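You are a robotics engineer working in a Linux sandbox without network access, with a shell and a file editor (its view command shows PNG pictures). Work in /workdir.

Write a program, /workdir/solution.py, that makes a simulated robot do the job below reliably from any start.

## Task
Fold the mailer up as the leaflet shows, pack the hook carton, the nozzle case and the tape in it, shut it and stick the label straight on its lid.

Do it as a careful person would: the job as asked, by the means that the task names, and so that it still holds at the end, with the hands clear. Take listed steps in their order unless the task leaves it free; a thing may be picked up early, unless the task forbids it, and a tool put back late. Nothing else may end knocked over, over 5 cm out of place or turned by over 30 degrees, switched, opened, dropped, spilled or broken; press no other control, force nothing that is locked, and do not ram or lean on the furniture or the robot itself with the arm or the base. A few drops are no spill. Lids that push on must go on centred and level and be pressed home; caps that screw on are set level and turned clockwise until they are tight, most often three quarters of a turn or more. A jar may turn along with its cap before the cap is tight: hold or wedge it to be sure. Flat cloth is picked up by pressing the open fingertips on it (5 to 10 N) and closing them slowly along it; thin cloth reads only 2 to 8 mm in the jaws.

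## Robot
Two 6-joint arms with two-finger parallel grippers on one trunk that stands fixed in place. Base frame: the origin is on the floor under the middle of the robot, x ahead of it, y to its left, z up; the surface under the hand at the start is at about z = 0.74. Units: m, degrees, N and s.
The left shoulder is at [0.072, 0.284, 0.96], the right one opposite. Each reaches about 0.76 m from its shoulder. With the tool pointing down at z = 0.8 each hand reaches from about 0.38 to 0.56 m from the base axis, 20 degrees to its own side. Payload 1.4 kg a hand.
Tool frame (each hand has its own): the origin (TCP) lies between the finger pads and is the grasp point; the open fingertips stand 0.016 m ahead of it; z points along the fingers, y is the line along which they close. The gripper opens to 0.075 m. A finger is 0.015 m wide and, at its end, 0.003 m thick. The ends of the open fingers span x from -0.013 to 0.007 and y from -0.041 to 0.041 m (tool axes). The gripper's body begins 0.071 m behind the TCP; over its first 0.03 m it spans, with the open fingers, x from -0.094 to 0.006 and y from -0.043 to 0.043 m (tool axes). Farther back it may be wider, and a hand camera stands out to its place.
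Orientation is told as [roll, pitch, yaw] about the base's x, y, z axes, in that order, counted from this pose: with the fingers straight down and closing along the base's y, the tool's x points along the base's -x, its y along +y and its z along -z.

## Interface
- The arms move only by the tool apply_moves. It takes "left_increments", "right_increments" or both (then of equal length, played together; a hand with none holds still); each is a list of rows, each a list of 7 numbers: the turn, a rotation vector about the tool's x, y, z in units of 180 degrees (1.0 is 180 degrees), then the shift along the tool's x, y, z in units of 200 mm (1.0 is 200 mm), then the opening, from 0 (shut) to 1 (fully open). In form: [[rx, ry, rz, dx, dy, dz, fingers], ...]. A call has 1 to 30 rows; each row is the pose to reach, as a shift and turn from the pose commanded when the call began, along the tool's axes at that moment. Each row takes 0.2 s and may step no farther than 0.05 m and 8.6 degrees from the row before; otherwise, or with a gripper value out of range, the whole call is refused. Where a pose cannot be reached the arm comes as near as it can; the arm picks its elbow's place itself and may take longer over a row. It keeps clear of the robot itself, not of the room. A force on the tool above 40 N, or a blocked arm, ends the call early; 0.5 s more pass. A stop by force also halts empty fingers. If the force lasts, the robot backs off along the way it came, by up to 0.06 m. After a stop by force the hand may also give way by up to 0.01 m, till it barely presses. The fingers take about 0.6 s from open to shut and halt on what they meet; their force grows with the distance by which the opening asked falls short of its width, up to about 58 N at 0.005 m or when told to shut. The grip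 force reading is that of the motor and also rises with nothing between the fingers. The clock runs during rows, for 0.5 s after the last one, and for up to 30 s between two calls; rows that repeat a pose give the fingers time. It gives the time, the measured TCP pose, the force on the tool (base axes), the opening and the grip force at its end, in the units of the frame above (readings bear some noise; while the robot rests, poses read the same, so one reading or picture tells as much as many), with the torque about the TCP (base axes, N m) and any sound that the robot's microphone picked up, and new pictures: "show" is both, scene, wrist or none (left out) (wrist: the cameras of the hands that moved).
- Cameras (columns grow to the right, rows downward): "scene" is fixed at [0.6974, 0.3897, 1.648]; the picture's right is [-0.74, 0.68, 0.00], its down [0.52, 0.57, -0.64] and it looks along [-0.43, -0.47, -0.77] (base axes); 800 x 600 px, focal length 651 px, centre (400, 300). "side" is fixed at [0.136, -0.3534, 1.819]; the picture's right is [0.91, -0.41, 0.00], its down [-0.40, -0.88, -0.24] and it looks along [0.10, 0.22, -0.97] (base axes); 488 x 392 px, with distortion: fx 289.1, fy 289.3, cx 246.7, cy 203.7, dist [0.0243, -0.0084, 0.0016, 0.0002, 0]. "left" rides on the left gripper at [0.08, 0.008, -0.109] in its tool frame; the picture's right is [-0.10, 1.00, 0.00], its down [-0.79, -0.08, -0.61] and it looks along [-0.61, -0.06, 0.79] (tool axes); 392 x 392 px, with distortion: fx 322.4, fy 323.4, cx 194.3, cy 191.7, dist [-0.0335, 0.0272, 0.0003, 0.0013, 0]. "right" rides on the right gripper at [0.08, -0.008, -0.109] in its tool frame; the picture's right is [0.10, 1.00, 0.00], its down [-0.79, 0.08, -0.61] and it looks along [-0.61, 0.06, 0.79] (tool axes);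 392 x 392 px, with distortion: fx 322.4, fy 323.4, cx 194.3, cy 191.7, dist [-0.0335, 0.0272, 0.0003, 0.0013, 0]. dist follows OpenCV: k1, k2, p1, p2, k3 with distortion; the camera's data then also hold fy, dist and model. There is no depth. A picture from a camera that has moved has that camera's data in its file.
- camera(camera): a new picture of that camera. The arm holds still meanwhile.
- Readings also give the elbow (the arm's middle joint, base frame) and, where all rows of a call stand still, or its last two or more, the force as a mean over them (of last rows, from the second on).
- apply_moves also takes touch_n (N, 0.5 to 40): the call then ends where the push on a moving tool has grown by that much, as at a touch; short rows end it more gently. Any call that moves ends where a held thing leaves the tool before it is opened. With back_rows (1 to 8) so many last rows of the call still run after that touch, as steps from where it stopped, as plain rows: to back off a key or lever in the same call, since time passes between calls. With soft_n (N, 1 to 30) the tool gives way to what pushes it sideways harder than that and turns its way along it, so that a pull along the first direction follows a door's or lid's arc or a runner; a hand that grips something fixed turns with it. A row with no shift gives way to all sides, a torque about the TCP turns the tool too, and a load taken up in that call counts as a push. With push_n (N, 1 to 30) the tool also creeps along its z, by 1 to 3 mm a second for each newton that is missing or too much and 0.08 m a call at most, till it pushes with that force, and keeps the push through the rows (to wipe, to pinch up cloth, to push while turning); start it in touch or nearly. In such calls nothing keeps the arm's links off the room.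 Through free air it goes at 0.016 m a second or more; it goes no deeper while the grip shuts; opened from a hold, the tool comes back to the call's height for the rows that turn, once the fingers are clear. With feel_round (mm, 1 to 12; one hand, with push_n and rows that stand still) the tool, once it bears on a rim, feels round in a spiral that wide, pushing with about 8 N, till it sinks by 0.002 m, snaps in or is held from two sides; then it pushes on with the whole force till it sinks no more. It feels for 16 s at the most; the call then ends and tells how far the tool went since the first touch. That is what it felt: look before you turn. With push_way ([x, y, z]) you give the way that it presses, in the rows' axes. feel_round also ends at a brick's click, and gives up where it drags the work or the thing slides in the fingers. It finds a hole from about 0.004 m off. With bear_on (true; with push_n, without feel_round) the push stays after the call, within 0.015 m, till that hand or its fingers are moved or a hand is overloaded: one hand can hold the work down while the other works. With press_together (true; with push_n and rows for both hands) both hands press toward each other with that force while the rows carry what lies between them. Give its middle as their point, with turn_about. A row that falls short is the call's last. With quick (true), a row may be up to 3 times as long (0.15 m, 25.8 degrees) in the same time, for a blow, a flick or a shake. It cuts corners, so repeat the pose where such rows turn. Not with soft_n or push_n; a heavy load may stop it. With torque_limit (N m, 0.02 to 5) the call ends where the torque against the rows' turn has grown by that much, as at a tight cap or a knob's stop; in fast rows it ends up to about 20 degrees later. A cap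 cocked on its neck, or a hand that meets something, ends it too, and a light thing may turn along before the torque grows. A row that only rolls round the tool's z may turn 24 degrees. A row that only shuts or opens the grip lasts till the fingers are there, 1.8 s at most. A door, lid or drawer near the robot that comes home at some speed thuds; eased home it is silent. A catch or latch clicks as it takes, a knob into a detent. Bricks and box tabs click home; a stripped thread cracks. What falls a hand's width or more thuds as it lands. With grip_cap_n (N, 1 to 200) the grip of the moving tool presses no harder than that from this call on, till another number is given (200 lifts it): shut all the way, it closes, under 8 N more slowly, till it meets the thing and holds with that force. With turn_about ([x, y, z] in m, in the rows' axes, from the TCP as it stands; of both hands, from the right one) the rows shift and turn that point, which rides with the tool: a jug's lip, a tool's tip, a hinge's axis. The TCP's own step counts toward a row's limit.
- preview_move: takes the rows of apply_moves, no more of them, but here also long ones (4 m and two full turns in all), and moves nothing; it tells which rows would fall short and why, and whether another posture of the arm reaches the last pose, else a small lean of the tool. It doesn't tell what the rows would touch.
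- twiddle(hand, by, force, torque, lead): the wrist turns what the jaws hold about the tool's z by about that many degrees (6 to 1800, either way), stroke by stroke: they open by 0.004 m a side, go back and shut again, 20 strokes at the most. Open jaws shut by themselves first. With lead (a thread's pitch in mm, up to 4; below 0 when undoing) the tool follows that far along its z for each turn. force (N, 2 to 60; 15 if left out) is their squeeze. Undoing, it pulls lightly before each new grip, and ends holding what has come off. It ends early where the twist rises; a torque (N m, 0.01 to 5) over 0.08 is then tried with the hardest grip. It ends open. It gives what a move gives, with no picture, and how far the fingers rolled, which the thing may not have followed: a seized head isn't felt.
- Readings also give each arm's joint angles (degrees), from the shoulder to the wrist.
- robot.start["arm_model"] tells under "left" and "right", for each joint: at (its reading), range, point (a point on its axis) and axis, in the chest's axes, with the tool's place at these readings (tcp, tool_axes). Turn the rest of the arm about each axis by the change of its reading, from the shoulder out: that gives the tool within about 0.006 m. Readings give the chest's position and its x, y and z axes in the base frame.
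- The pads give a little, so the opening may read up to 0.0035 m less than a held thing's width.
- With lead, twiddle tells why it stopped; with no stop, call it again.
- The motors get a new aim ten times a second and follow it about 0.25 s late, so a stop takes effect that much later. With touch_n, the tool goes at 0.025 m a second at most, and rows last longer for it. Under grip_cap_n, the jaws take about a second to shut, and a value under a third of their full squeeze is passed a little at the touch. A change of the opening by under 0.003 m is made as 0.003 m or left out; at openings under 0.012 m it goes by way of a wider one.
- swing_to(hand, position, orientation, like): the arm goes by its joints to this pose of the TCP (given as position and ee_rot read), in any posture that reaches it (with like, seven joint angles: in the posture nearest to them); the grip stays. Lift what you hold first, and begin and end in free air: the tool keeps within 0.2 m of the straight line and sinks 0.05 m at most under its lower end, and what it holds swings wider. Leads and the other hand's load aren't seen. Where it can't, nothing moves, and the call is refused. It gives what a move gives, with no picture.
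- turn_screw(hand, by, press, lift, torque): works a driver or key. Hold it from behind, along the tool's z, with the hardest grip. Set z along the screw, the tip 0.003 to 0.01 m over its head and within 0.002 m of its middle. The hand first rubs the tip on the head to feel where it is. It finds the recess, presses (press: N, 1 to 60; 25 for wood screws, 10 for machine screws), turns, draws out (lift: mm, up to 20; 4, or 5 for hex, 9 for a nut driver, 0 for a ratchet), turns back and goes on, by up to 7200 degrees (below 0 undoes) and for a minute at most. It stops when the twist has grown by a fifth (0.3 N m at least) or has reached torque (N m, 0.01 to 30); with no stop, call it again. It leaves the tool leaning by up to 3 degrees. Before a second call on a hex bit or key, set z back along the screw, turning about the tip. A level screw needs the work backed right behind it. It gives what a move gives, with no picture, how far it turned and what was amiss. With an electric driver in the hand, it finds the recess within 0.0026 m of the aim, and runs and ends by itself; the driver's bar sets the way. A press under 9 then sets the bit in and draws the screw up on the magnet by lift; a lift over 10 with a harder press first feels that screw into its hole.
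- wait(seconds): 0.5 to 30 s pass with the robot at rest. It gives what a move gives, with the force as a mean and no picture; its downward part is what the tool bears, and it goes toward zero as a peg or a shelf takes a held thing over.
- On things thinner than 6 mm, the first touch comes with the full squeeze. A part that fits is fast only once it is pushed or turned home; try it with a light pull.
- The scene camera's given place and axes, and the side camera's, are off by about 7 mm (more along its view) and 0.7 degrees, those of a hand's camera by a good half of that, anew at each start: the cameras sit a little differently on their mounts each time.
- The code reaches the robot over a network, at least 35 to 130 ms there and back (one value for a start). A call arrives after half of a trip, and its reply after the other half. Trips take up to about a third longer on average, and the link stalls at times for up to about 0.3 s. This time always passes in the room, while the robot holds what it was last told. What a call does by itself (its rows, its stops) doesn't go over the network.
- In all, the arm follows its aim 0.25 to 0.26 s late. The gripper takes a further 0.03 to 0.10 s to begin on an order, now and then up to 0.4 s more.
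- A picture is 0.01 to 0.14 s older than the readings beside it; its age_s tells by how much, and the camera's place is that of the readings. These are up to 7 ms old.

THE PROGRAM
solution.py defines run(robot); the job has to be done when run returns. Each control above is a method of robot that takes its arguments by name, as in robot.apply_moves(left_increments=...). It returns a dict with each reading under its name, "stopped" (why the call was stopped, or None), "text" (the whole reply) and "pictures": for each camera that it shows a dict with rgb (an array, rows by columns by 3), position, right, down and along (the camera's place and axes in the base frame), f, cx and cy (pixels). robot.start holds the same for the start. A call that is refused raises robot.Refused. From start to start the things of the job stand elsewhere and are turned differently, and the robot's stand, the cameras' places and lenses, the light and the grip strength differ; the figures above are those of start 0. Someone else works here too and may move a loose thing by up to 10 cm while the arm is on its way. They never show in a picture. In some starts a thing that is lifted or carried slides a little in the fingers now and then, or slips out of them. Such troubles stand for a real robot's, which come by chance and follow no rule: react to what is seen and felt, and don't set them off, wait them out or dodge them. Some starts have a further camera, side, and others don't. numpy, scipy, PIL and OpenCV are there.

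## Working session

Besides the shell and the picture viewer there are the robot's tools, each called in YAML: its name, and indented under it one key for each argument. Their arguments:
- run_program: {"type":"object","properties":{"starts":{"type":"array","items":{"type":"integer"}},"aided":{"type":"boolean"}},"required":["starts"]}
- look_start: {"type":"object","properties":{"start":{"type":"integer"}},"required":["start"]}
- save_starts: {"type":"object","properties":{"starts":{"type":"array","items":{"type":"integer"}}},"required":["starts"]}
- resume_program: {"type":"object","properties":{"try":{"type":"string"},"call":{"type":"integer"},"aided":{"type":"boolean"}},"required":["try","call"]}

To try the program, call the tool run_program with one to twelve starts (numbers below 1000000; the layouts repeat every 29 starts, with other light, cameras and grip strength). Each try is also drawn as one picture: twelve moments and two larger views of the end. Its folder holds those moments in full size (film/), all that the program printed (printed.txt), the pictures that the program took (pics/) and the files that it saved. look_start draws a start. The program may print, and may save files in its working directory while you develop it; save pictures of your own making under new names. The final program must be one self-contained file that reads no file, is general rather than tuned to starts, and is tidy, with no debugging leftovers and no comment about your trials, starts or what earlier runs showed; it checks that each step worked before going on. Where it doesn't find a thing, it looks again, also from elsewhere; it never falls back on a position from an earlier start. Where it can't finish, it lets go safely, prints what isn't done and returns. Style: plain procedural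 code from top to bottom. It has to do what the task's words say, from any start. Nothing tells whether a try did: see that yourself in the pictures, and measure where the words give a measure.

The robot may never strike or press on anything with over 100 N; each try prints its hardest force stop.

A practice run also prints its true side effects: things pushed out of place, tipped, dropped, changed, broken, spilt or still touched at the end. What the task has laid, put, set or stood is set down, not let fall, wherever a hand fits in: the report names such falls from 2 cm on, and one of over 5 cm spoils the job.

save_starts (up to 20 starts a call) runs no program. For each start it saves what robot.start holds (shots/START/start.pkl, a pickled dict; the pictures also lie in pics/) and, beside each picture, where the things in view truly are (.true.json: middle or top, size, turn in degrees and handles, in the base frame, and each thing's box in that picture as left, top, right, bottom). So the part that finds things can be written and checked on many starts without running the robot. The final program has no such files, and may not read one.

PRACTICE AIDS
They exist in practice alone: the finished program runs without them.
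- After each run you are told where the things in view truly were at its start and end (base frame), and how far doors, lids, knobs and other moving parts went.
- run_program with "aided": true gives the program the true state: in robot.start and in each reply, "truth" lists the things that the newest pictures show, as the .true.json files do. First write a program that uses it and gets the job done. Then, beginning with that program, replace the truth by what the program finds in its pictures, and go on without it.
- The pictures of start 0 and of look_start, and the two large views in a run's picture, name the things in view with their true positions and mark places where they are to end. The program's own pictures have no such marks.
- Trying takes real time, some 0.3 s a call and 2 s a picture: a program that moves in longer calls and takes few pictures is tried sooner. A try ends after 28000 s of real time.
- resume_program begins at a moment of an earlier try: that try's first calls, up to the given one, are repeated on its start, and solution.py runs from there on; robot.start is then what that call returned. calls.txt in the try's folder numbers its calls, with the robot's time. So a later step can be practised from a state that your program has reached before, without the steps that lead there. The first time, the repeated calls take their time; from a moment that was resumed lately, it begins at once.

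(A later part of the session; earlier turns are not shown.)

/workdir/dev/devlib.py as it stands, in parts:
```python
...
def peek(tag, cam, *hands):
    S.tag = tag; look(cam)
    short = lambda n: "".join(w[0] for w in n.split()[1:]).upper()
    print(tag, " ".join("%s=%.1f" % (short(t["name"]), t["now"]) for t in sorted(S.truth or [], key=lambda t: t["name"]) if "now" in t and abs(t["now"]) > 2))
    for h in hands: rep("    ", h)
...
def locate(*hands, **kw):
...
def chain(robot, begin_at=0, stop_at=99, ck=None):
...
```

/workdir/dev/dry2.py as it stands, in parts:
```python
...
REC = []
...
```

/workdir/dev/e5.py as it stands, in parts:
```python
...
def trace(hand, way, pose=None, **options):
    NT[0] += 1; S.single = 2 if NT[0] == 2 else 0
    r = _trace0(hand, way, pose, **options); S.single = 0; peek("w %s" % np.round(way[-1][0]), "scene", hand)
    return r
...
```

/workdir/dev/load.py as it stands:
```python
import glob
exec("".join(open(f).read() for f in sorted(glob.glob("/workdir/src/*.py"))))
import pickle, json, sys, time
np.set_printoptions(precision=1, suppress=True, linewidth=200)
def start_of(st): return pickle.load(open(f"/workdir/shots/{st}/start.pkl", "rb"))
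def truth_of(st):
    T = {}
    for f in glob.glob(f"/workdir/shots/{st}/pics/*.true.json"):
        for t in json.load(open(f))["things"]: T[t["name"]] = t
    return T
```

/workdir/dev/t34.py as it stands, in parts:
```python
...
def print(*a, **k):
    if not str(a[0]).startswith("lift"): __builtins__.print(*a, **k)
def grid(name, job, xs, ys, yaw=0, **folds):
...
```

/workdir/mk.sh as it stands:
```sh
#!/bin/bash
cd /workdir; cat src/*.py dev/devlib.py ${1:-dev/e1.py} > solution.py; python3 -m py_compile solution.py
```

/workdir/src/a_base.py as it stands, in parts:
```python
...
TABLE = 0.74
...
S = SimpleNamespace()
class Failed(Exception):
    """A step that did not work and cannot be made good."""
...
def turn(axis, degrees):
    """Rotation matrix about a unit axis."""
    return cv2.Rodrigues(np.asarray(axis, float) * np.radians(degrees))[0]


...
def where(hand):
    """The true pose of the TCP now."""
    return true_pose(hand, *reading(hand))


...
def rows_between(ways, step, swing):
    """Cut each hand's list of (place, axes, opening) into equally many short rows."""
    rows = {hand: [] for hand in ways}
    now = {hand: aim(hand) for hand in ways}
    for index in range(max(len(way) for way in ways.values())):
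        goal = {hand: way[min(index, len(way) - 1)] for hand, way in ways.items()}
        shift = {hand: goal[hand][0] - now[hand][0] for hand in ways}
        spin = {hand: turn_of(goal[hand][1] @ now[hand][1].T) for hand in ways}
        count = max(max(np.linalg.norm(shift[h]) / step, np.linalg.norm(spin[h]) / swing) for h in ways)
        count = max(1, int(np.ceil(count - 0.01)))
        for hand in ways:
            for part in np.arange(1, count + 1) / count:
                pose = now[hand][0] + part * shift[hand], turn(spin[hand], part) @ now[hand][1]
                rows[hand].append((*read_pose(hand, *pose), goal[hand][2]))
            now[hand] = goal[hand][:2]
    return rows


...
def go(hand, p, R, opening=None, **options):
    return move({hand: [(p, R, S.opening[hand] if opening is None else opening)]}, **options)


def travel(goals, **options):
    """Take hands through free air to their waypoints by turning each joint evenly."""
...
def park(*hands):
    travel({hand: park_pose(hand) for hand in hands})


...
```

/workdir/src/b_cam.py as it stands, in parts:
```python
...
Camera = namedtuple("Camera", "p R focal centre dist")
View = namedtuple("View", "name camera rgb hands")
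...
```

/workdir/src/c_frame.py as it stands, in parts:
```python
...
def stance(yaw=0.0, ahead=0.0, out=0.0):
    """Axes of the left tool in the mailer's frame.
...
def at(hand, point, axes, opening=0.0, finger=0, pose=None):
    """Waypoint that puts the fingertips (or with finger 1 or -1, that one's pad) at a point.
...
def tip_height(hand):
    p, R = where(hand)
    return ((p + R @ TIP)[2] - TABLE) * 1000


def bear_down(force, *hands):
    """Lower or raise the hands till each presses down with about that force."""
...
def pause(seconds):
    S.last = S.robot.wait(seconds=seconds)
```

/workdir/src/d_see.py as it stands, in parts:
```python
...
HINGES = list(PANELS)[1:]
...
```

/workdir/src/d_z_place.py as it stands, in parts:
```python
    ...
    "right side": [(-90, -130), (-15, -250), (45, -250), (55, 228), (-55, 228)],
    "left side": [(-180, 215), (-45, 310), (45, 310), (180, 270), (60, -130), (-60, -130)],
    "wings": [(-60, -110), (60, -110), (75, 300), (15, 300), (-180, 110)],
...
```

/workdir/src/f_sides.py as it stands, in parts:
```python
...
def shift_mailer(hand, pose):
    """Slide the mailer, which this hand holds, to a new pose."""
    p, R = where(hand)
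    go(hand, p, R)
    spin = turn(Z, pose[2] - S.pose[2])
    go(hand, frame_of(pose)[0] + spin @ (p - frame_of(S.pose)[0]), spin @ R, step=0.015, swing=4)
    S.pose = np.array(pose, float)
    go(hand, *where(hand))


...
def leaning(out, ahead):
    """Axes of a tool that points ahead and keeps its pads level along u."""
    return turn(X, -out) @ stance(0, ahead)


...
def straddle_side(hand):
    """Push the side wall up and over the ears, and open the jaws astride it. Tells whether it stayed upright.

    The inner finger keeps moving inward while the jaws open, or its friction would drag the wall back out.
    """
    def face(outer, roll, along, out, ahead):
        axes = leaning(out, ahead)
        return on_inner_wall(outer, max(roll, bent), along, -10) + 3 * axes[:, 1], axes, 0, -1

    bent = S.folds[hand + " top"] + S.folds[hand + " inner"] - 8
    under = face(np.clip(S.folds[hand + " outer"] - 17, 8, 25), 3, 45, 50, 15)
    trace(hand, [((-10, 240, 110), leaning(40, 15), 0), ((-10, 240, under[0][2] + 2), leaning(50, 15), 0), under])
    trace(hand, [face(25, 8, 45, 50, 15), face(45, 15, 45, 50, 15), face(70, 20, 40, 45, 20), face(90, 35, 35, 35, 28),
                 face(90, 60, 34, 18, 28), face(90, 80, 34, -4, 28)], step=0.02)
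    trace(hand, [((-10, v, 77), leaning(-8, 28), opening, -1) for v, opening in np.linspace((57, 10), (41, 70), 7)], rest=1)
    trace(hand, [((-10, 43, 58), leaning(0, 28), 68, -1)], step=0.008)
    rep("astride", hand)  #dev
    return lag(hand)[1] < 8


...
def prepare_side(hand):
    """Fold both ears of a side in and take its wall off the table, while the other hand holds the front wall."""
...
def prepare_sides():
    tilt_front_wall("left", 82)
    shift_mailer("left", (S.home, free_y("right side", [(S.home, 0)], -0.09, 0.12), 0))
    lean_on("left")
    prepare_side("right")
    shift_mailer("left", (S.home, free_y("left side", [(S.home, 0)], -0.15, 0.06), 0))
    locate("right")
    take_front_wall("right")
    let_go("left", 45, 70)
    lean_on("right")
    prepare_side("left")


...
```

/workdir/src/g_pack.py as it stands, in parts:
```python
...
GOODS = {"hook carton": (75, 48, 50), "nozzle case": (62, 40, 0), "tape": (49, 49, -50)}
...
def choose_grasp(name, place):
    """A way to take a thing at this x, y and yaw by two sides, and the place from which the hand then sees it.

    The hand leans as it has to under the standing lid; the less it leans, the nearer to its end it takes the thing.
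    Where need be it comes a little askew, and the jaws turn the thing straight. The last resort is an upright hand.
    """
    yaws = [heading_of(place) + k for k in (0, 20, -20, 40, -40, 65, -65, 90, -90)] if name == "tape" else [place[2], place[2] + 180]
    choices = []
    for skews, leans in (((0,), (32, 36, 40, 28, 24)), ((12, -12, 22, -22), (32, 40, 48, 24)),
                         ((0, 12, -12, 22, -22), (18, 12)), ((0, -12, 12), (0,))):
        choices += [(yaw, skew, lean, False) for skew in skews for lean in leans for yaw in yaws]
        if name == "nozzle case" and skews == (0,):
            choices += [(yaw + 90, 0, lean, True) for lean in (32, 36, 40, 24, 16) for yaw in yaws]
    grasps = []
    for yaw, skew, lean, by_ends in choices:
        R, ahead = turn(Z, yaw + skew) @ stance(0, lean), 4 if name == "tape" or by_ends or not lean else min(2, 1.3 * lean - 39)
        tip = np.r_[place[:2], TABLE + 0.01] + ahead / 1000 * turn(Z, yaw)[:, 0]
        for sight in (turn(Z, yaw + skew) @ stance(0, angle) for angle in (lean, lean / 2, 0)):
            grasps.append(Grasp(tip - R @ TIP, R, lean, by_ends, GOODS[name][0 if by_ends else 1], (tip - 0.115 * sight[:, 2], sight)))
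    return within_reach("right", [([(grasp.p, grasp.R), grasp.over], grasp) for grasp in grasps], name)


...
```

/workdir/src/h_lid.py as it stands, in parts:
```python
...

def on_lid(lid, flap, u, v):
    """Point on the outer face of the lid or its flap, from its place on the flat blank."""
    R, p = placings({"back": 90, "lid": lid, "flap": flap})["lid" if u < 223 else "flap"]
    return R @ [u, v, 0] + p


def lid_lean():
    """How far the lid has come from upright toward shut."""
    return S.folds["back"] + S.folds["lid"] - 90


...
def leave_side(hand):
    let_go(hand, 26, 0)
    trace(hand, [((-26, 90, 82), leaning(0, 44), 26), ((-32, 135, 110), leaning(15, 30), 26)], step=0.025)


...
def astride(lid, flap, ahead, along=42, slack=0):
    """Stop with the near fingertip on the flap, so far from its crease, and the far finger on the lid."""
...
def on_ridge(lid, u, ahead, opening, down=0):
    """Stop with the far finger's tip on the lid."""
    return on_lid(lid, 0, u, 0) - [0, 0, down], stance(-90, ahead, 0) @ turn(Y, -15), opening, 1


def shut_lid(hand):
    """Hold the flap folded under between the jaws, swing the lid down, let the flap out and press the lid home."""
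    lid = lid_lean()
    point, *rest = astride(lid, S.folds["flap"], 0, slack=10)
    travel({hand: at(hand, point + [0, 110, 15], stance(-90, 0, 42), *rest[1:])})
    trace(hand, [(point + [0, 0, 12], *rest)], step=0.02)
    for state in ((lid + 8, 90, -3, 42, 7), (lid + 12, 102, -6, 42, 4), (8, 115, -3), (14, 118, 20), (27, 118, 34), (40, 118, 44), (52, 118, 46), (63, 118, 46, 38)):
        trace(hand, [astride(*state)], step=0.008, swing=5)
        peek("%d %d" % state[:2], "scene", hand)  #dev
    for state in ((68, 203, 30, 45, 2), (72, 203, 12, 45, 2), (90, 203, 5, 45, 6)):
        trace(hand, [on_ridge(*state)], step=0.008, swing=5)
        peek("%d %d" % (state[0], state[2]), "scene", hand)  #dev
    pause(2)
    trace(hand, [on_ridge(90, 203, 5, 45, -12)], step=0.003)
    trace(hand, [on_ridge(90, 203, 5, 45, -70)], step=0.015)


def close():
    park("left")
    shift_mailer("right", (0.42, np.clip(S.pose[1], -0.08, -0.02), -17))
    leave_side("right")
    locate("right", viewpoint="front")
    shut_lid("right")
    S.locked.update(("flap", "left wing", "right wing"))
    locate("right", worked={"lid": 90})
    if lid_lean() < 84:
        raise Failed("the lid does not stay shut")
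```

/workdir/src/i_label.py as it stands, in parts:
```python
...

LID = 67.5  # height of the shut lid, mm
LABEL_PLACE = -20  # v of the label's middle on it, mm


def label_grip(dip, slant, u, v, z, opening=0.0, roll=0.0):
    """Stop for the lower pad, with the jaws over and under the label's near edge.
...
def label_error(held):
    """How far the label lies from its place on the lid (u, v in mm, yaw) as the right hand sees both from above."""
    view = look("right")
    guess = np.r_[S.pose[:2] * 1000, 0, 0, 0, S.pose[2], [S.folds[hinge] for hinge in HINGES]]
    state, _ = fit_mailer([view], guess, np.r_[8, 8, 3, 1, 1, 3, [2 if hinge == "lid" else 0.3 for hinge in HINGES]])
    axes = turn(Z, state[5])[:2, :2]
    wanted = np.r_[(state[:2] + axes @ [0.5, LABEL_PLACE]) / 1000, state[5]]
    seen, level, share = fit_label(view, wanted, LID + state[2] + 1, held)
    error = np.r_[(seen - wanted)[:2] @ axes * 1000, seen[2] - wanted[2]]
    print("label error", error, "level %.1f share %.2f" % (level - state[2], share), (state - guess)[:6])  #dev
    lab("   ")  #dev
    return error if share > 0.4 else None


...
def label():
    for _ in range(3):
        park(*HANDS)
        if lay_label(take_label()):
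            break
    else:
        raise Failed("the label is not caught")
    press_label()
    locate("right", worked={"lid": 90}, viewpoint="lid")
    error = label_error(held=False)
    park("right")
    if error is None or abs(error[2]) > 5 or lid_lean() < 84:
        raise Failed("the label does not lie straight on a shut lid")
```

resume_program:
  try: "124_start35"
  call: 408
  aided: true

```text
start 35: the program ran to its end; ended at 545 s after 59 calls; force stops 1, the hardest at 82 N; side effects: order box right side is still touched; order box right inner is still touched; order box left inner is still touched; picture: runs/127_start35/film.png
truly, at the start (base frame, m): mailer middle [0.318, 0.0, 0.741], turned -71.0 degrees; hook carton middle [0.46, -0.349, 0.752], turned -102.0 degrees; mailer inside top [0.321, 0.002, 0.743], turned -71.0 degrees; nozzle case middle [0.383, -0.327, 0.752], turned -112.0 degrees; tape middle [0.306, -0.305, 0.752], turned 74.0 degrees; label middle [0.386, 0.368, 0.815], turned -116.0 degrees; mailer right inner wall middle [0.383, -0.186, 0.741], turned to 0.0 degrees (shut 90.0, open 0.0); mailer right wall top middle [0.371, -0.152, 0.741], turned to 0.0 degrees (shut 90.0, open 0.0); order tray middle [0.383, -0.327, 0.746], turned -106.0 degrees; mailer right outer wall middle [0.359, -0.118, 0.741], turned to -0.0 degrees (shut 90.0, open 0.0); mailer right front ear middle [0.275, -0.135, 0.741], turned to -0.0 degrees (shut 90.0, open 0.0); mailer left outer wall middle [0.276, 0.119, 0.741], turned to -0.0 degrees (shut 90.0, open 0.0); mailer left front ear middle [0.2, 0.08, 0.741], turned to -0.0 degrees (shut 90.0, open 0.0); mailer front wall middle [0.236, -0.028, 0.741], turned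 to 0.0 degrees (shut 90.0, open 0.0); mailer right back ear middle [0.436, -0.079, 0.741], turned to 0.0 degrees (shut 90.0, open 0.0); mailer left wall top middle [0.264, 0.153, 0.741], turned to 0.0 degrees (shut 90.0, open 0.0)
truly, at the end (base frame, m): mailer middle [0.403, -0.049, 0.742], turned -87.0 degrees; hook carton middle [0.46, -0.349, 0.752], turned -102.0 degrees; mailer inside top [0.407, -0.049, 0.743], turned -87.0 degrees; nozzle case middle [0.383, -0.327, 0.752], turned -112.0 degrees; tape middle [0.306, -0.305, 0.752], turned 74.0 degrees; label middle [0.386, 0.368, 0.815], turned -116.0 degrees; mailer right inner wall middle [0.407, -0.136, 0.775], turned to 98.0 degrees (shut 90.0, open 0.0); mailer right outer wall middle [0.407, -0.142, 0.774], turned to 89.6 degrees (shut 90.0, open 0.0); mailer left wall top middle [0.399, 0.041, 0.807], turned to 93.5 degrees (shut 90.0, open 0.0); mailer right back ear middle [0.438, -0.137, 0.774], turned to 89.5 degrees (shut 90.0, open 0.0); mailer right wall top middle [0.407, -0.139, 0.807], turned to 82.4 degrees (shut 90.0, open 0.0); mailer left inner wall middle [0.4, 0.008, 0.794], turned to 20.4 degrees (shut 90.0, open 0.0); mailer right front ear middle [0.375, -0.14, 0.774], turned to 89.5 degrees (shut 90.0, open 0.0); mailer left front ear middle [0.367, 0.04, 0.774], turned to 89.5 degrees (shut 90.0, open 0.0); mailer left outer wall middle [0.399, 0.044, 0.775], turned to 89.9 degrees (shut 90.0, open 0.0); mailer left back ear middle [0.431, 0.043, 0.774], turned to 89.5 degrees (shut 90.0, open 0.0)
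truly, parts that move: mailer right inner wall turns from 90 (shut) to 0 (open) degrees: 0 at the start, 0 to 98 on the way, 98 at the end; mailer right wall top turns from 90 (shut) to 0 (open) degrees: 0 at the start, 0 to 82.8 on the way, 82.4 at the end; mailer right outer wall turns from 90 (shut) to 0 (open) degrees: -0 at the start, -0 to 89.8 on the way, 89.6 at the end; mailer right front ear turns from 90 (shut) to 0 (open) degrees: -0 at the start, -0 to 89.5 on the way, 89.5 at the end; mailer left outer wall turns from 90 (shut) to 0 (open) degrees: -0 at the start, -0 to 90.4 on the way, 89.9 at the end; mailer left front ear turns from 90 (shut) to 0 (open) degrees: -0 at the start, -0 to 90 on the way, 89.5 at the end; mailer front wall turns from 90 (shut) to 0 (open) degrees: 0 at the start, 0 to 86.3 on the way, 86.3 at the end; mailer right back ear turns from 90 (shut) to 0 (open) degrees: 0 at the start, 0 to 89.5 on the way, 89.5 at the end
```

```bash
cd /workdir; cat runs/127_start35/out.txt | sed 's/R[A-Z]*=[0-9.]* *//g; s/  */ /g' | cut -c1-130
```

```text
begin BW=87.2 LIW=8.8 LWT=11.4 -15.4 
 l tip [-16.6 154.6 136.2] lag [-0.7 -2.1 -3.8] rot [-0.5 0.5 -0.2] F [-1.6 1.4 -0.6] op 75.0 
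 r tip [ 6.3 -91.4 18.2] lag [ 0. -0. -0.] rot [0. 0. 0.] F [-2.9 2.5 17.8] op 8.7 
STOP stopped in row 14 (left hand): the force on the tool passed its limit 
SHORT stopped in row 14 (left hand): the force on the tool passed its limit at 82 N (the readings are from after the stop); the co
w [-10. 205. 36.] BW=87.2 FW=86.2 LIW=8.8 LWT=11.4 -15.4 
 l tip [-10.4 230.9 42.7] lag [-0. 0. -0.] rot [0. 0. 0.] F [-0.3 0.4 1.6] op 0.0 stopped in row 14 (left hand): the force on the 
row 1 BW=87.2 FW=86.3 LIW=8.8 LWT=11.4 -15.4 
 l tip [-10.3 213.9 49. ] lag [-0.1 1.1 -1.8] rot [0.5 0.2 0.1] F [ 2.7 -0.4 -2.7] op 0.0 
 r tip [ 11.9 -89.3 22.3] lag [-0.1 0.1 -0.1] rot [-0.1 0. 0. ] F [-1.1 -0.2 3.3] op 8.7 
 box ([0.402, -0.043, 0.746], 2)
row 2 BW=87.2 LIW=8.8 LOW=31.7 LWT=11.4 -15.4 
 l tip [ -9.4 195.9 56.1] lag [ 0.6 1.2 -2.7] rot [ 0.5 -0.2 0.1] F [ 2.3 1. -1.5] op 0.0 
 r tip [ 11.9 -89.3 22.3] lag [-0.1 0.1 -0.1] rot [-0.1 0. 0. ] F [-1.4 0.6 3.9] op 8.7 
 box ([0.402, -0.043, 0.746], 2)
row 3 BW=87.3 LIW=8.8 LOW=31.7 LWT=11.4 -15.4 
 l tip [ -8.6 187.3 65.8] lag [ 1.4 1.3 -3.1] rot [ 0.6 -0.4 0.1] F [ 0.7 0.8 -1.9] op 0.0 
 r tip [ 11.9 -89.4 22.3] lag [-0.1 -0. -0.1] rot [-0.1 0. 0. ] F [-1.4 -1.4 3.5] op 8.7 
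 box ([0.402, -0.043, 0.746], 2)
row 4 BW=87.3 LFE=82.0 LIW=8.8 LOW=32.2 LWT=11.4 
 l tip [ -8.8 177.3 75.9] lag [ 1.2 0.1 -3.2] rot [ 0.7 -0.4 0.1] F [-0.6 0.7 -2.7] op 0.0 
 r tip [ 11.9 -89.4 22.3] lag [-0.1 -0. -0.1] rot [-0.1 0. 0. ] F [-0.8 0.1 3.4] op 8.7 
 box ([0.402, -0.043, 0.746], 2)
row 5 BW=87.3 LFE=82.0 LIW=8.8 LOW=39.3 LWT=11.4 
 l tip [ -8.6 169. 85.9] lag [ 1.4 0.6 -3.3] rot [ 0.9 -0.3 0.1] F [ 0.2 1.5 -1.9] op 0.0 
 r tip [ 11.9 -89.4 22.2] lag [-0.1 -0. -0.2] rot [-0.1 0. 0. ] F [-0.8 0.3 3. ] op 8.7 
 box ([0.402, -0.043, 0.745], 2)
row 6 LFE=83.2 LIW=8.8 LOW=49.2 LWT=11.5 
 l tip [ -9.2 153. 91.6] lag [ 0.8 0.6 -3.6] rot [0.6 0.1 0.4] F [ 2.8 0.4 -1.5] op 0.0 
 r tip [ 11.9 -89.4 22.2] lag [-0.1 -0. -0.2] rot [-0.1 0. 0. ] F [-1.2 0.7 3.6] op 8.7 
 box ([0.402, -0.043, 0.745], 2)
row 7 LFE=85.1 LIW=8.8 LOW=59.2 LWT=11.8 
 l tip [ -8.7 136.7 97. ] lag [ 1.3 0.4 -4.2] rot [ 0.8 -0.2 0.1] F [ 3.5 1. -1.8] op 0.0 
 r tip [ 11.9 -89.6 22.2] lag [-0.1 -0.1 -0.2] rot [-0.1 0. -0. ] F [-0.6 1. 4. ] op 8.7 
 box ([0.402, -0.043, 0.745], 2)
row 8 LFE=86.6 LIW=8.8 LOW=68.8 LWT=12.2 
 l tip [ -9.1 121.1 102.1] lag [ 0.9 0.8 -5. ] rot [1. 0.1 0.2] F [ 2.1 -0. -1.7] op 0.0 
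 r tip [ 11.9 -89.6 22.2] lag [-0.2 -0.2 -0.2] rot [-0.1 0.1 -0. ] F [-1.1 0.4 3.7] op 8.7 
 box ([0.402, -0.043, 0.745], 2)
row 9 LFE=87.9 LIW=8.8 LOW=78.3 LWT=12.6 
 l tip [ -9. 106.5 100. ] lag [ 1. 1.4 -4.9] rot [ 1.2 -0.1 0.3] F [ 0.9 1.3 -3.4] op 0.0 
 r tip [ 11.9 -89.6 22.2] lag [-0.2 -0.2 -0.2] rot [-0.1 0.1 -0. ] F [-0.5 -0.3 4.7] op 8.7 
 box ([0.402, -0.043, 0.745], 2)
row 10 LFE=89.3 LIW=8.9 LOW=88.2 LWT=13.2 
 l tip [-7.6 91.2 99.4] lag [ 2.3 1.2 -3.5] rot [ 1.2 -0.3 0.4] F [-1.6 1.7 1.5] op 0.0 
 r tip [ 11.8 -89.7 22.2] lag [-0.2 -0.3 -0.2] rot [-0.1 0.1 -0. ] F [0. 0.3 3.4] op 8.7 
 box ([0.402, -0.043, 0.745], 2)
row 11 LBE=90.0 LFE=90.0 LIW=16.9 LOW=90.4 LWT=26.7 
 l tip [-7.2 79.5 95.1] lag [ 2.8 4.6 -5.7] rot [ 1.7 -0.1 0.8] F [-0. 3.4 3.1] op 0.0 
 r tip [ 11.7 -90.3 22.2] lag [-0.3 -0.9 -0.1] rot [-0.2 0.1 -0.1] F [-0.1 0.2 3.4] op 8.7 
 box ([0.403, -0.044, 0.745], 2)
row 12 LBE=90.0 LFE=90.0 LIW=19.3 LOW=90.4 LWT=30.7 
 l tip [-6. 76.5 91.9] lag [ 4. 5.3 -5.1] rot [ 1.7 -0.5 0.7] F [-2.2 5.2 1.9] op 0.0 
 r tip [ 11.9 -91.2 22.1] lag [-0.1 -1.8 -0.3] rot [-0.5 0.1 -0.4] F [-0.6 -0.8 4.9] op 8.7 
 box ([0.403, -0.046, 0.744], 2)
row 13 LBE=90.0 LFE=90.0 LIW=20.8 LOW=90.4 LWT=37.4 
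 l tip [-5.2 73.6 88.7] lag [ 4.8 5.9 -4.6] rot [ 1.8 -0.6 0.9] F [-3.2 6.1 2.2] op 0.0 
 r tip [ 11.8 -92.3 22.3] lag [-0.3 -2.9 -0.1] rot [-0.7 0.1 -0.5] F [-1. 0.7 4.2] op 8.7 
 box ([0.404, -0.047, 0.744], 1)
row 14 LBE=90.0 LFE=90.0 LIW=20.8 LOW=90.4 LWT=46.3 
 l tip [-5.5 70.7 85.5] lag [ 4.5 6.6 -4.3] rot [ 2.1 -0.8 1. ] F [-2.7 5.5 2.3] op 0.0 
 r tip [ 11.6 -92.5 22.2] lag [-0.4 -3.1 -0.2] rot [-0.8 0.1 -0.4] F [-0.2 -1.2 3.2] op 8.7 
 box ([0.404, -0.047, 0.743], 1)
row 15 LBE=90.0 LFE=90.0 LIW=20.6 LOW=90.4 LWT=52.8 
 l tip [-5.8 68.8 82.6] lag [ 4.2 6.5 -3.5] rot [ 2. -1. 0.8] F [-2.7 5.7 2.8] op 0.0 
 r tip [ 11.6 -93.1 21.9] lag [-0.4 -3.7 -0.4] rot [-1.1 0.1 -0.3] F [-0.6 -0.1 4. ] op 8.7 
 box ([0.403, -0.048, 0.742], 1)
row 16 LBE=90.0 LFE=90.0 LIW=20.1 LOW=90.4 LWT=59.3 
 l tip [-6. 67.1 80.3] lag [ 4. 6.6 -2.3] rot [ 2.2 -0.7 0.3] F [1.1 1.5 1.5] op 0.0 
 r tip [ 11.6 -93.3 22. ] lag [-0.4 -3.9 -0.4] rot [-1.3 0. -0.1] F [-0.3 0. 4.2] op 8.7 
 box ([0.403, -0.048, 0.742], 0)
row 17 LBE=90.0 LFE=90.0 LIW=20.0 LOW=90.4 LWT=63.8 
 l tip [-6.2 66. 77.7] lag [ 3.8 7.3 -1.6] rot [ 2.3 -0.9 0. ] F [-1.4 5.6 2.1] op 0.0 
 r tip [ 11.6 -93.5 21.9] lag [-0.4 -4.1 -0.5] rot [-1.5 0.1 0.1] F [-0.8 0. 3.4] op 8.7 
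 box ([0.403, -0.049, 0.742], 0)
w [-10. 59. 79.] LBE=90.0 LFE=90.0 LIW=20.0 LOW=90.4 LWT=63.8 
 l tip [-6.2 66. 77.7] lag [ 3.8 7.3 -1.6] rot [ 2.3 -0.9 0. ] F [-1.4 5.6 2.1] op 0.0 
w [-10. 41. 77.] LBE=89.4 LFE=89.4 LIW=20.4 LOW=89.3 LWT=73.0 
 l tip [-6.5 73.8 79.1] lag [ 3.5 -1.9 -2.8] rot [ 0.3 -0.7 0.6] F [ 2.7 -4.4 0.1] op 69.7 
w [-10 43 58] LBE=89.5 LFE=89.5 LIW=20.4 LOW=89.9 LWT=93.5 
 l tip [-6.9 75.5 55.3] lag [ 3.1 -1.5 -2.7] rot [ 0.4 -0.4 0.4] F [ 2.7 -4.9 -1. ] op 69.7 
astride l tip [-6.9 75.5 55.3] lag [ 3.1 -1.5 -2.7] rot [ 0.4 -0.4 0.4] F [ 2.7 -4.9 -1. ] op 69.7 
```

```bash
cd /workdir && grep -h -A1 "^90 5" runs/1[012]?_*/out.txt | grep -v "^--" | paste - - | sed 's/L[A-Z][A-Z]=[0-9.]* *//g; s/R[A-Z]*=[0-9.]* *//g; s/rot \[[^]]*\]//; s/  */ /g' | cut -c1-140 | tail -22
```

```text
90 5 BW=90.9 FW=89.4 L=20.8 TF=137.9	 r tip [-14.9 0.8 79.7] lag [38. 0.8 20.1] F [ 0.2 -2.9 26.7] op 46.0 
90 5 BW=87.9 FW=91.2 L=63.2 -15.6 TF=13.2	 r tip [ 29.9 5.5 113.4] lag [-0. 0. 0.] F [ 0.4 -0.9 8.6] op 45.1 stopped in row 4 (right hand): 
90 5 FW=89.2 L=91.4 TF=88.2	 r tip [-48.4 0.9 61.7] lag [4.5 0.9 2.2] F [-2.2 -3. 8.3] op 45.6 
90 5 BW=91.2 FW=89.2 L=91.4 TF=88.2	 r tip [-48.9 1.5 62.9] lag [4.1 1.5 3.4] F [0.7 0. 6.7] op 45.8 
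90 5 BW=91.2 FW=89.2 L=91.4 TF=88.2	 r tip [-47.5 3.2 63.6] lag [5.4 3.2 4. ] F [-0.9 -1.8 7.2] op 44.5 
90 5 BW=91.2 FW=89.2 L=91.4 TF=88.2	 r tip [-46.4 2.8 64.2] lag [6.5 2.8 4.7] F [-2.1 -1.5 7.5] op 45.9 
90 5 BW=90.8 FW=89.4 L=75.2 TF=74.1	 r tip [-55.8 -4.4 63.1] lag [-2.9 -4.4 3.6] F [-6.7 -4.8 23.7] op 44.2 
90 5 BW=91.2 FW=89.2 L=91.4 TF=88.3	 r tip [-47. 3.3 63.1] lag [5.9 3.3 3.5] F [-2.2 -3.6 3.6] op 46.0 
90 5 BW=91.2 FW=89.2 L=90.2 TF=89.5	 r tip [-47. 1.5 64.8] lag [5.9 1.5 5.2] F [0.3 0.7 3.4] op 44.8 
90 5 BW=88.3 FW=89.5 L=85.8 TF=92.9	 r tip [-43.1 -2.4 68.6] lag [ 9.8 -2.4 9. ] F [-6.3 -3.3 26.7] op 44.5 
90 5 BW=91.2 FW=89.2 L=91.4 TF=88.2	 r tip [-47.1 3. 63.3] lag [5.9 3. 3.8] F [-3.1 -3.2 6.5] op 44.5 
```

```bash
cd /workdir && cat > dev/sub.py <<'E'
def sub(f, a, b):
    f = "/workdir/src/" + f; s = open(f).read(); assert s.count(a) == 1, (f, a, s.count(a)); open(f, "w").write(s.replace(a, b))
E
python3 - <<'E'
exec(open('/workdir/dev/sub.py').read())
sub('a_base.py','''    """Cut each hand's list of (place, axes, opening) into equally many short rows."""''','''    """Cut each hand's list of (place, axes, opening) into equally many short rows; low over the table they are shorter."""''')
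sub('a_base.py','''        count = max(max(np.linalg.norm(shift[h]) / step, np.linalg.norm(spin[h]) / swing) for h in ways)
''','''        stride = min(step, 0.02) if min(goal[hand][0][2] for hand in ways) < TABLE + 0.1 else step
        count = max(max(np.linalg.norm(shift[h]) / stride, np.linalg.norm(spin[h]) / swing) for h in ways)
''')
f='f_sides.py'
sub(f,'''    """Slide the mailer, which this hand holds, to a new pose."""
    p, R = where(hand)
    go(hand, p, R)
''','''    """Take the load off the mailer, which this hand holds, and slide it to a new pose."""
    for _ in range(2):
        go(hand, *where(hand))
    p, R = where(hand)
''')
sub(f,'''    trace(hand, [((-10, 240, 110), leaning(40, 15), 0), ((-10, 240, under[0][2] + 2), leaning(50, 15), 0), under])
''','''    clear = under[0][1] + 24
    trace(hand, [((-10, clear, 120), leaning(40, 15), 0), ((-10, clear, under[0][2] + 2), leaning(50, 15), 0), under])
''')
sub(f,'''    prepare_side("right")
    shift_mailer''','''    prepare_side("right")
    park("right")
    shift_mailer''')
sub('d_z_place.py','''"left side": [(-180, 215), (-45, 310), (45, 310), (180, 270),''','''"left side": [(-180, 215), (-45, 330), (80, 330), (180, 270),''')
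f='g_pack.py'
sub(f,'''        R, ahead = turn(Z, yaw + skew) @ stance(0, lean), 4 if name == "tape" or by_ends or not lean else min(2, 1.3 * lean - 39)
''','''        R, ahead = turn(Z, yaw + skew) @ stance(0, lean), min(2, 1.3 * lean - 39) - 0.4 * (GOODS[name][0] - 62)
        ahead = 4 if name == "tape" or by_ends or not lean else ahead
''')
f='h_lid.py'
s=open('/workdir/src/'+f).read(); i=s.index('def shut_lid(hand):')
s=s[:i]+'''def shut_lid(hand):
    """Hold the flap folded under between the jaws, swing the lid down, let the flap out and press the lid home.

    Tells whether the fingers got down to the box's rim.
    """
    first = lid_lean()
    least = max(first, 0)
    point, *rest = astride(first, np.clip(S.folds["flap"], 70, 82), least, slack=10)
    travel({hand: at(hand, point + [0, 110, 15], stance(-90, least, 42), *rest[1:])})
    trace(hand, [(point + [0, 0, 12], *rest)], step=0.02)
    for lid, flap, ahead, *more in ((first + 8, 90, -3, 42, 7), (first + 12, 102, -6, 42, 4), (8, 115, -3), (14, 118, 20),
                                    (27, 118, 34), (40, 118, 44), (52, 118, 46), (63, 118, 46, 38)):
        lid, ahead = (lid, ahead) if first < 10 else (max(first, lid if flap > 110 else 0), max(ahead, min(first - 3, 46)))
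        trace(hand, [astride(lid, flap, ahead, *more)], step=0.008, swing=5)
        peek("%d %d" % (lid, flap), "scene", hand)  #dev
    trace(hand, [on_ridge(68, 203, 30, 45, 2)], step=0.008, swing=5)
    trace(hand, [on_ridge(72, 203, 12, 45, 2)], step=0.008, swing=5)
    peek("72", "scene", hand)  #dev
    trace(hand, [on_ridge(90, 203, 5, 45, 4)], step=0.004)
    bear_down(13, hand)
    pause(2)
    peek("home", "scene", hand)  #dev
    home = tip_height(hand) < LID
    trace(hand, [on_ridge(90, 203, 5, 45, -12)], step=0.004)
    trace(hand, [on_ridge(90, 203, 5, 45, -110)], step=0.015)
    return home


def close():
    """A lid whose flap missed the box springs half open again."""
    park("left")
    shift_mailer("right", (0.42, np.clip(S.pose[1], -0.08, -0.02), -17))
    leave_side("right")
    for _ in range(3):
        locate("right", worked={"flap": 76}, viewpoint="front")
        home = shut_lid("right")
        S.folds.update(SHUT)
        locate("right", worked={"lid": 90})
        if lid_lean() > 70:
            break
    if not home or lid_lean() <= 70:
        raise Failed("the lid does not go home")
    S.folds.update(SHUT)
    S.locked.update(SHUT)
'''
s=s.replace('''def on_lid(lid, flap, u, v):''','''LID = 67.5  # height of the shut lid, mm
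SHUT = {"back": 90.5, "lid": 90, "flap": 89, "left wing": 89, "right wing": 89}


def on_lid(lid, flap, u, v):''')
open('/workdir/src/'+f,'w').write(s)
f='i_label.py'
sub(f,'''LID = 67.5  # height of the shut lid, mm
LABEL_PLACE = -20  # v of the label's middle on it, mm''','''LABEL_PLACE = -20  # v of the label's middle on the lid, mm''')
sub(f,'''np.r_[8, 8, 3, 1, 1, 3, [2 if hinge == "lid" else 0.3 for hinge in HINGES]]''','''np.r_[8, 8, 3, 1, 1, 3, np.full(len(HINGES), 0.3)]''')
sub(f,'''    locate("right", worked={"lid": 90}, viewpoint="lid")
''','''    locate("right", viewpoint="lid")
''')
sub(f,'''    if error is None or abs(error[2]) > 5 or lid_lean() < 84:
        raise Failed("the label does not lie straight on a shut lid")''','''    if error is None or abs(error[2]) > 5:
        raise Failed("the label does not lie straight on the lid")''')
E
cat dev/t31.py | head -40
```

```text
exec(open("/workdir/dev/load.py").read())
lab = lambda *a: None
for r in sys.argv[1:]:
    L = pickle.load(open(f"/workdir/runs/{r}/log.pkl", "rb"))
    for i, e in enumerate(L):
        if e["tag"] == "laid" or i == len(L) - 1:
            v = View(e["name"], Camera(*e["cam"]), e["rgb"], e["hands"]); look = lambda n: v
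            S.pose, S.folds = e["pose"], e["folds"]
            print(r, e["tag"], end=" "); label_error(e["tag"] == "laid"); print("    slope %.1f" % (10 + S.slope))
```

```bash
cd /workdir && python3 - <<'E'
exec(open('/workdir/dev/sub.py').read())
sub('h_lid.py','''    for lid, flap, ahead, *more in ((first + 8, 90, -3, 42, 7), (first + 12, 102, -6, 42, 4), (8, 115, -3), (14, 118, 20),
                                    (27, 118, 34), (40, 118, 44), (52, 118, 46), (63, 118, 46, 38)):
        lid, ahead = (lid, ahead) if first < 10 else (max(first, lid if flap > 110 else 0), max(ahead, min(first - 3, 46)))
        trace(hand, [astride(lid, flap, ahead, *more)], step=0.008, swing=5)
''','''    for lid, flap, ahead, *more in ((1, 90, -3, 42, 7), (5, 102, -6, 42, 4), (8, 115, -3), (14, 118, 20),
                                    (27, 118, 34), (40, 118, 44), (52, 118, 46), (63, 118, 46, 38)):
        trace(hand, [astride(max(lid, first), flap, max(ahead, least - 6), *more)], step=0.008, swing=5)
''')
sub('h_lid.py','''    least = max(first, 0)
''','''    least = np.clip(first, 0, 46)
''')
E
cat > dev/t31.py <<'E'
exec(open("/workdir/dev/load.py").read())
lab = lambda *a: None
for r in sys.argv[1:]:
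    L = pickle.load(open(f"/workdir/runs/{r}/log.pkl", "rb"))
    for i, e in enumerate(L):
        if e["tag"] == "laid" or i == len(L) - 1:
            v = View(e["name"], Camera(*e["cam"]), e["rgb"], e["hands"]); look = lambda n: v
            S.pose, S.folds = e["pose"], dict(e["folds"]); S.folds.update(SHUT)
            print(r, e["tag"], end=" "); label_error(e["tag"] == "laid")
E
python3 dev/t31.py 124_start29 124_start32 124_start36 | cut -c1-150; grep -h "label error\|TRUE label" runs/124_start{29,32,36}/out.txt | cut -c1-120
cat > dev/t39.py <<'E'
exec(open("/workdir/dev/t34.py").read().rsplit("if __name__",1)[0])
tip_height=lambda h:60
for lid in (-8,2,25,44,55):
    grid("shut %d"%lid, lambda: shut_lid("right"), (0.42,), (-0.08,-0.02), -17, back=90, lid=lid, flap=76)
    print("   opening", max(r[3] for r in REC))
E
python3 dev/t39.py
```

```text
124_start29 laid label error [-0.5 -4.5 -1.1] level 70.7 share 1.00 [ 0.8  0.7 -1.1  0.1  0.1  0.4]
124_start29 label:8 label error [ 0.8 -0.2  0. ] level 67.0 share 0.89 [-0.1  0.3 -0.3  0.1 -0.   0. ]
124_start32 laid label error [-3.1  8.2 -1.3] level 70.2 share 1.00 [-1.7 -2.9 -0.9  0.2 -0.1  0.3]
124_start32 label:8 label error [-0.1  3.   0.5] level 66.6 share 0.83 [-2.  -1.4 -0.8  0.2  0.1  0.3]
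124_start36 laid label error [ 1.9 -1.3 -0.3] level 70.2 share 1.00 [-0.3  0.8 -0.4 -0.   0.1 -0.1]
124_start36 label:8 label error [-0.5  0.6  0.6] level 66.8 share 0.85 [-0.6  1.6 -0.9 -0.1  0.2  0.1]
label error [-1.  -4.7 -1. ] level 70.5 share 1.00 [ 1.3  0.6 -0.8 -0.1  0.4  0.3]
    TRUE label [  1.7 -23.4  10. ] yaw -1 tilt 5 z [66. 87.] lid 91.3
label error [-0.4 -1.3 -0.7] level 69.9 share 1.00 [ 1.2  0.6 -0.7 -0.2  0.3  0.2]
    TRUE label [  2.  -21.2  10. ] yaw -1 tilt 4 z [66. 85.] lid 91.3
pinned TRUE label [  2.  -21.2   7. ] yaw -1 tilt 2 z [64. 83.] lid 91.4
free TRUE label [  1.5 -19.7   0. ] yaw -0 tilt 3 z [64. 69.] lid 91.5
label error [ 0.6 -0.2  0.1] level 66.7 share 0.88 [ 0.1  0.3  0.  -0.1  0.1  0. ]
    TRUE label [  1.5 -19.7   0. ] yaw -0 tilt 3 z [64. 68.] lid 91.5
label error [-3.3  8.2 -1.3] level 70.0 share 1.00 [-1.6 -3.  -0.6  0.1  0.1  0.3]
    TRUE label [ -0.3 -10.1  14. ] yaw -1 tilt 11 z [68. 93.] lid 91.3
label error [-0.   1.6  0.1] level 69.3 share 1.00 [-1.6 -3.  -0.6  0.   0.1  0.3]
    TRUE label [  2.6 -16.5  14. ] yaw -0 tilt 11 z [68. 93.] lid 91.3
pinned TRUE label [  2.6 -16.5  14. ] yaw -1 tilt 15 z [66. 93.] lid 91.4
free TRUE label [  1.6 -16.8   6. ] yaw -0 tilt 9 z [66. 78.] lid 91.4
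label error [-0.1  3.   0.5] level 66.5 share 0.83 [-2.  -1.4 -0.7  0.1  0.1  0.3]
    TRUE label [  1.6 -16.8   0. ] yaw -0 tilt 3 z [64. 68.] lid 91.4
label error [ 1.7 -1.6 -0.3] level 71.1 share 1.00 [ 0.1  1.1 -1.5  0.2 -0.  -0.1]
    TRUE label [  5.  -21.1  15. ] yaw -0 tilt 12 z [68. 94.] lid 91.3
label error [ 1.5  0.  -0. ] level 70.7 share 1.00 [-0.   1.  -1.4  0.2  0.  -0.1]
    TRUE label [  5.4 -18.9  15. ] yaw -0 tilt 12 z [68. 94.] lid 91.3
label error [-1.5  0.9  0.1] level 70.3 share 1.00 [ 0.1  1.1 -1.6  0.1  0.  -0.2]
    TRUE label [  1.9 -17.8  14. ] yaw -0 tilt 10 z [68. 93.] lid 91.3
label error [-0.2 -0.7 -0.1] level 70.4 share 1.00 [ 0.1  1.1 -1.5  0.1 -0.  -0.2]
    TRUE label [  2.8 -20.7  15. ] yaw -0 tilt 12 z [68. 94.] lid 91.3
pinned TRUE label [  2.5 -19.7  14. ] yaw -2 tilt 17 z [66. 95.] lid 91.4
free TRUE label [  1.3 -19.1   2. ] yaw -0 tilt 7 z [64. 72.] lid 91.4
label error [-0.6  0.6  0.5] level 67.1 share 0.85 [-0.5  1.5 -1.2  0.2  0.2  0.1]
    TRUE label [  0.3 -19.4   0. ] yaw -0 tilt 3 z [64. 68.] lid 91.5
shut -8
  0.420  17  rshut_lid:8          17  rshut_lid:8         
   opening 0.050606222566530974
shut 2
  0.420  17  rshut_lid:8          18  rshut_lid:8         
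   opening 0.05188953766019238
shut 25
  0.420  20  rshut_lid:8          19  rshut_lid:8         
   opening 0.05188953766019235
shut 44
  0.420  10  rshut_lid:8          16  rshut_lid:8         
   opening 0.05188953766019238
shut 55
  0.420   4  rshut_lid:8          11  rshut_lid:8         
   opening 0.05241169601632804
```

```bash
cd /workdir && cat > dev/e6.py <<'E'
def run(robot):
    if int(robot.start["right_position"][0] * 1e4) % 3 == 0: robot.start["pictures"].pop("side", None); print("NO SIDE")
    chain(robot)
E
./mk.sh dev/e6.py
```

```text
(no output)
```

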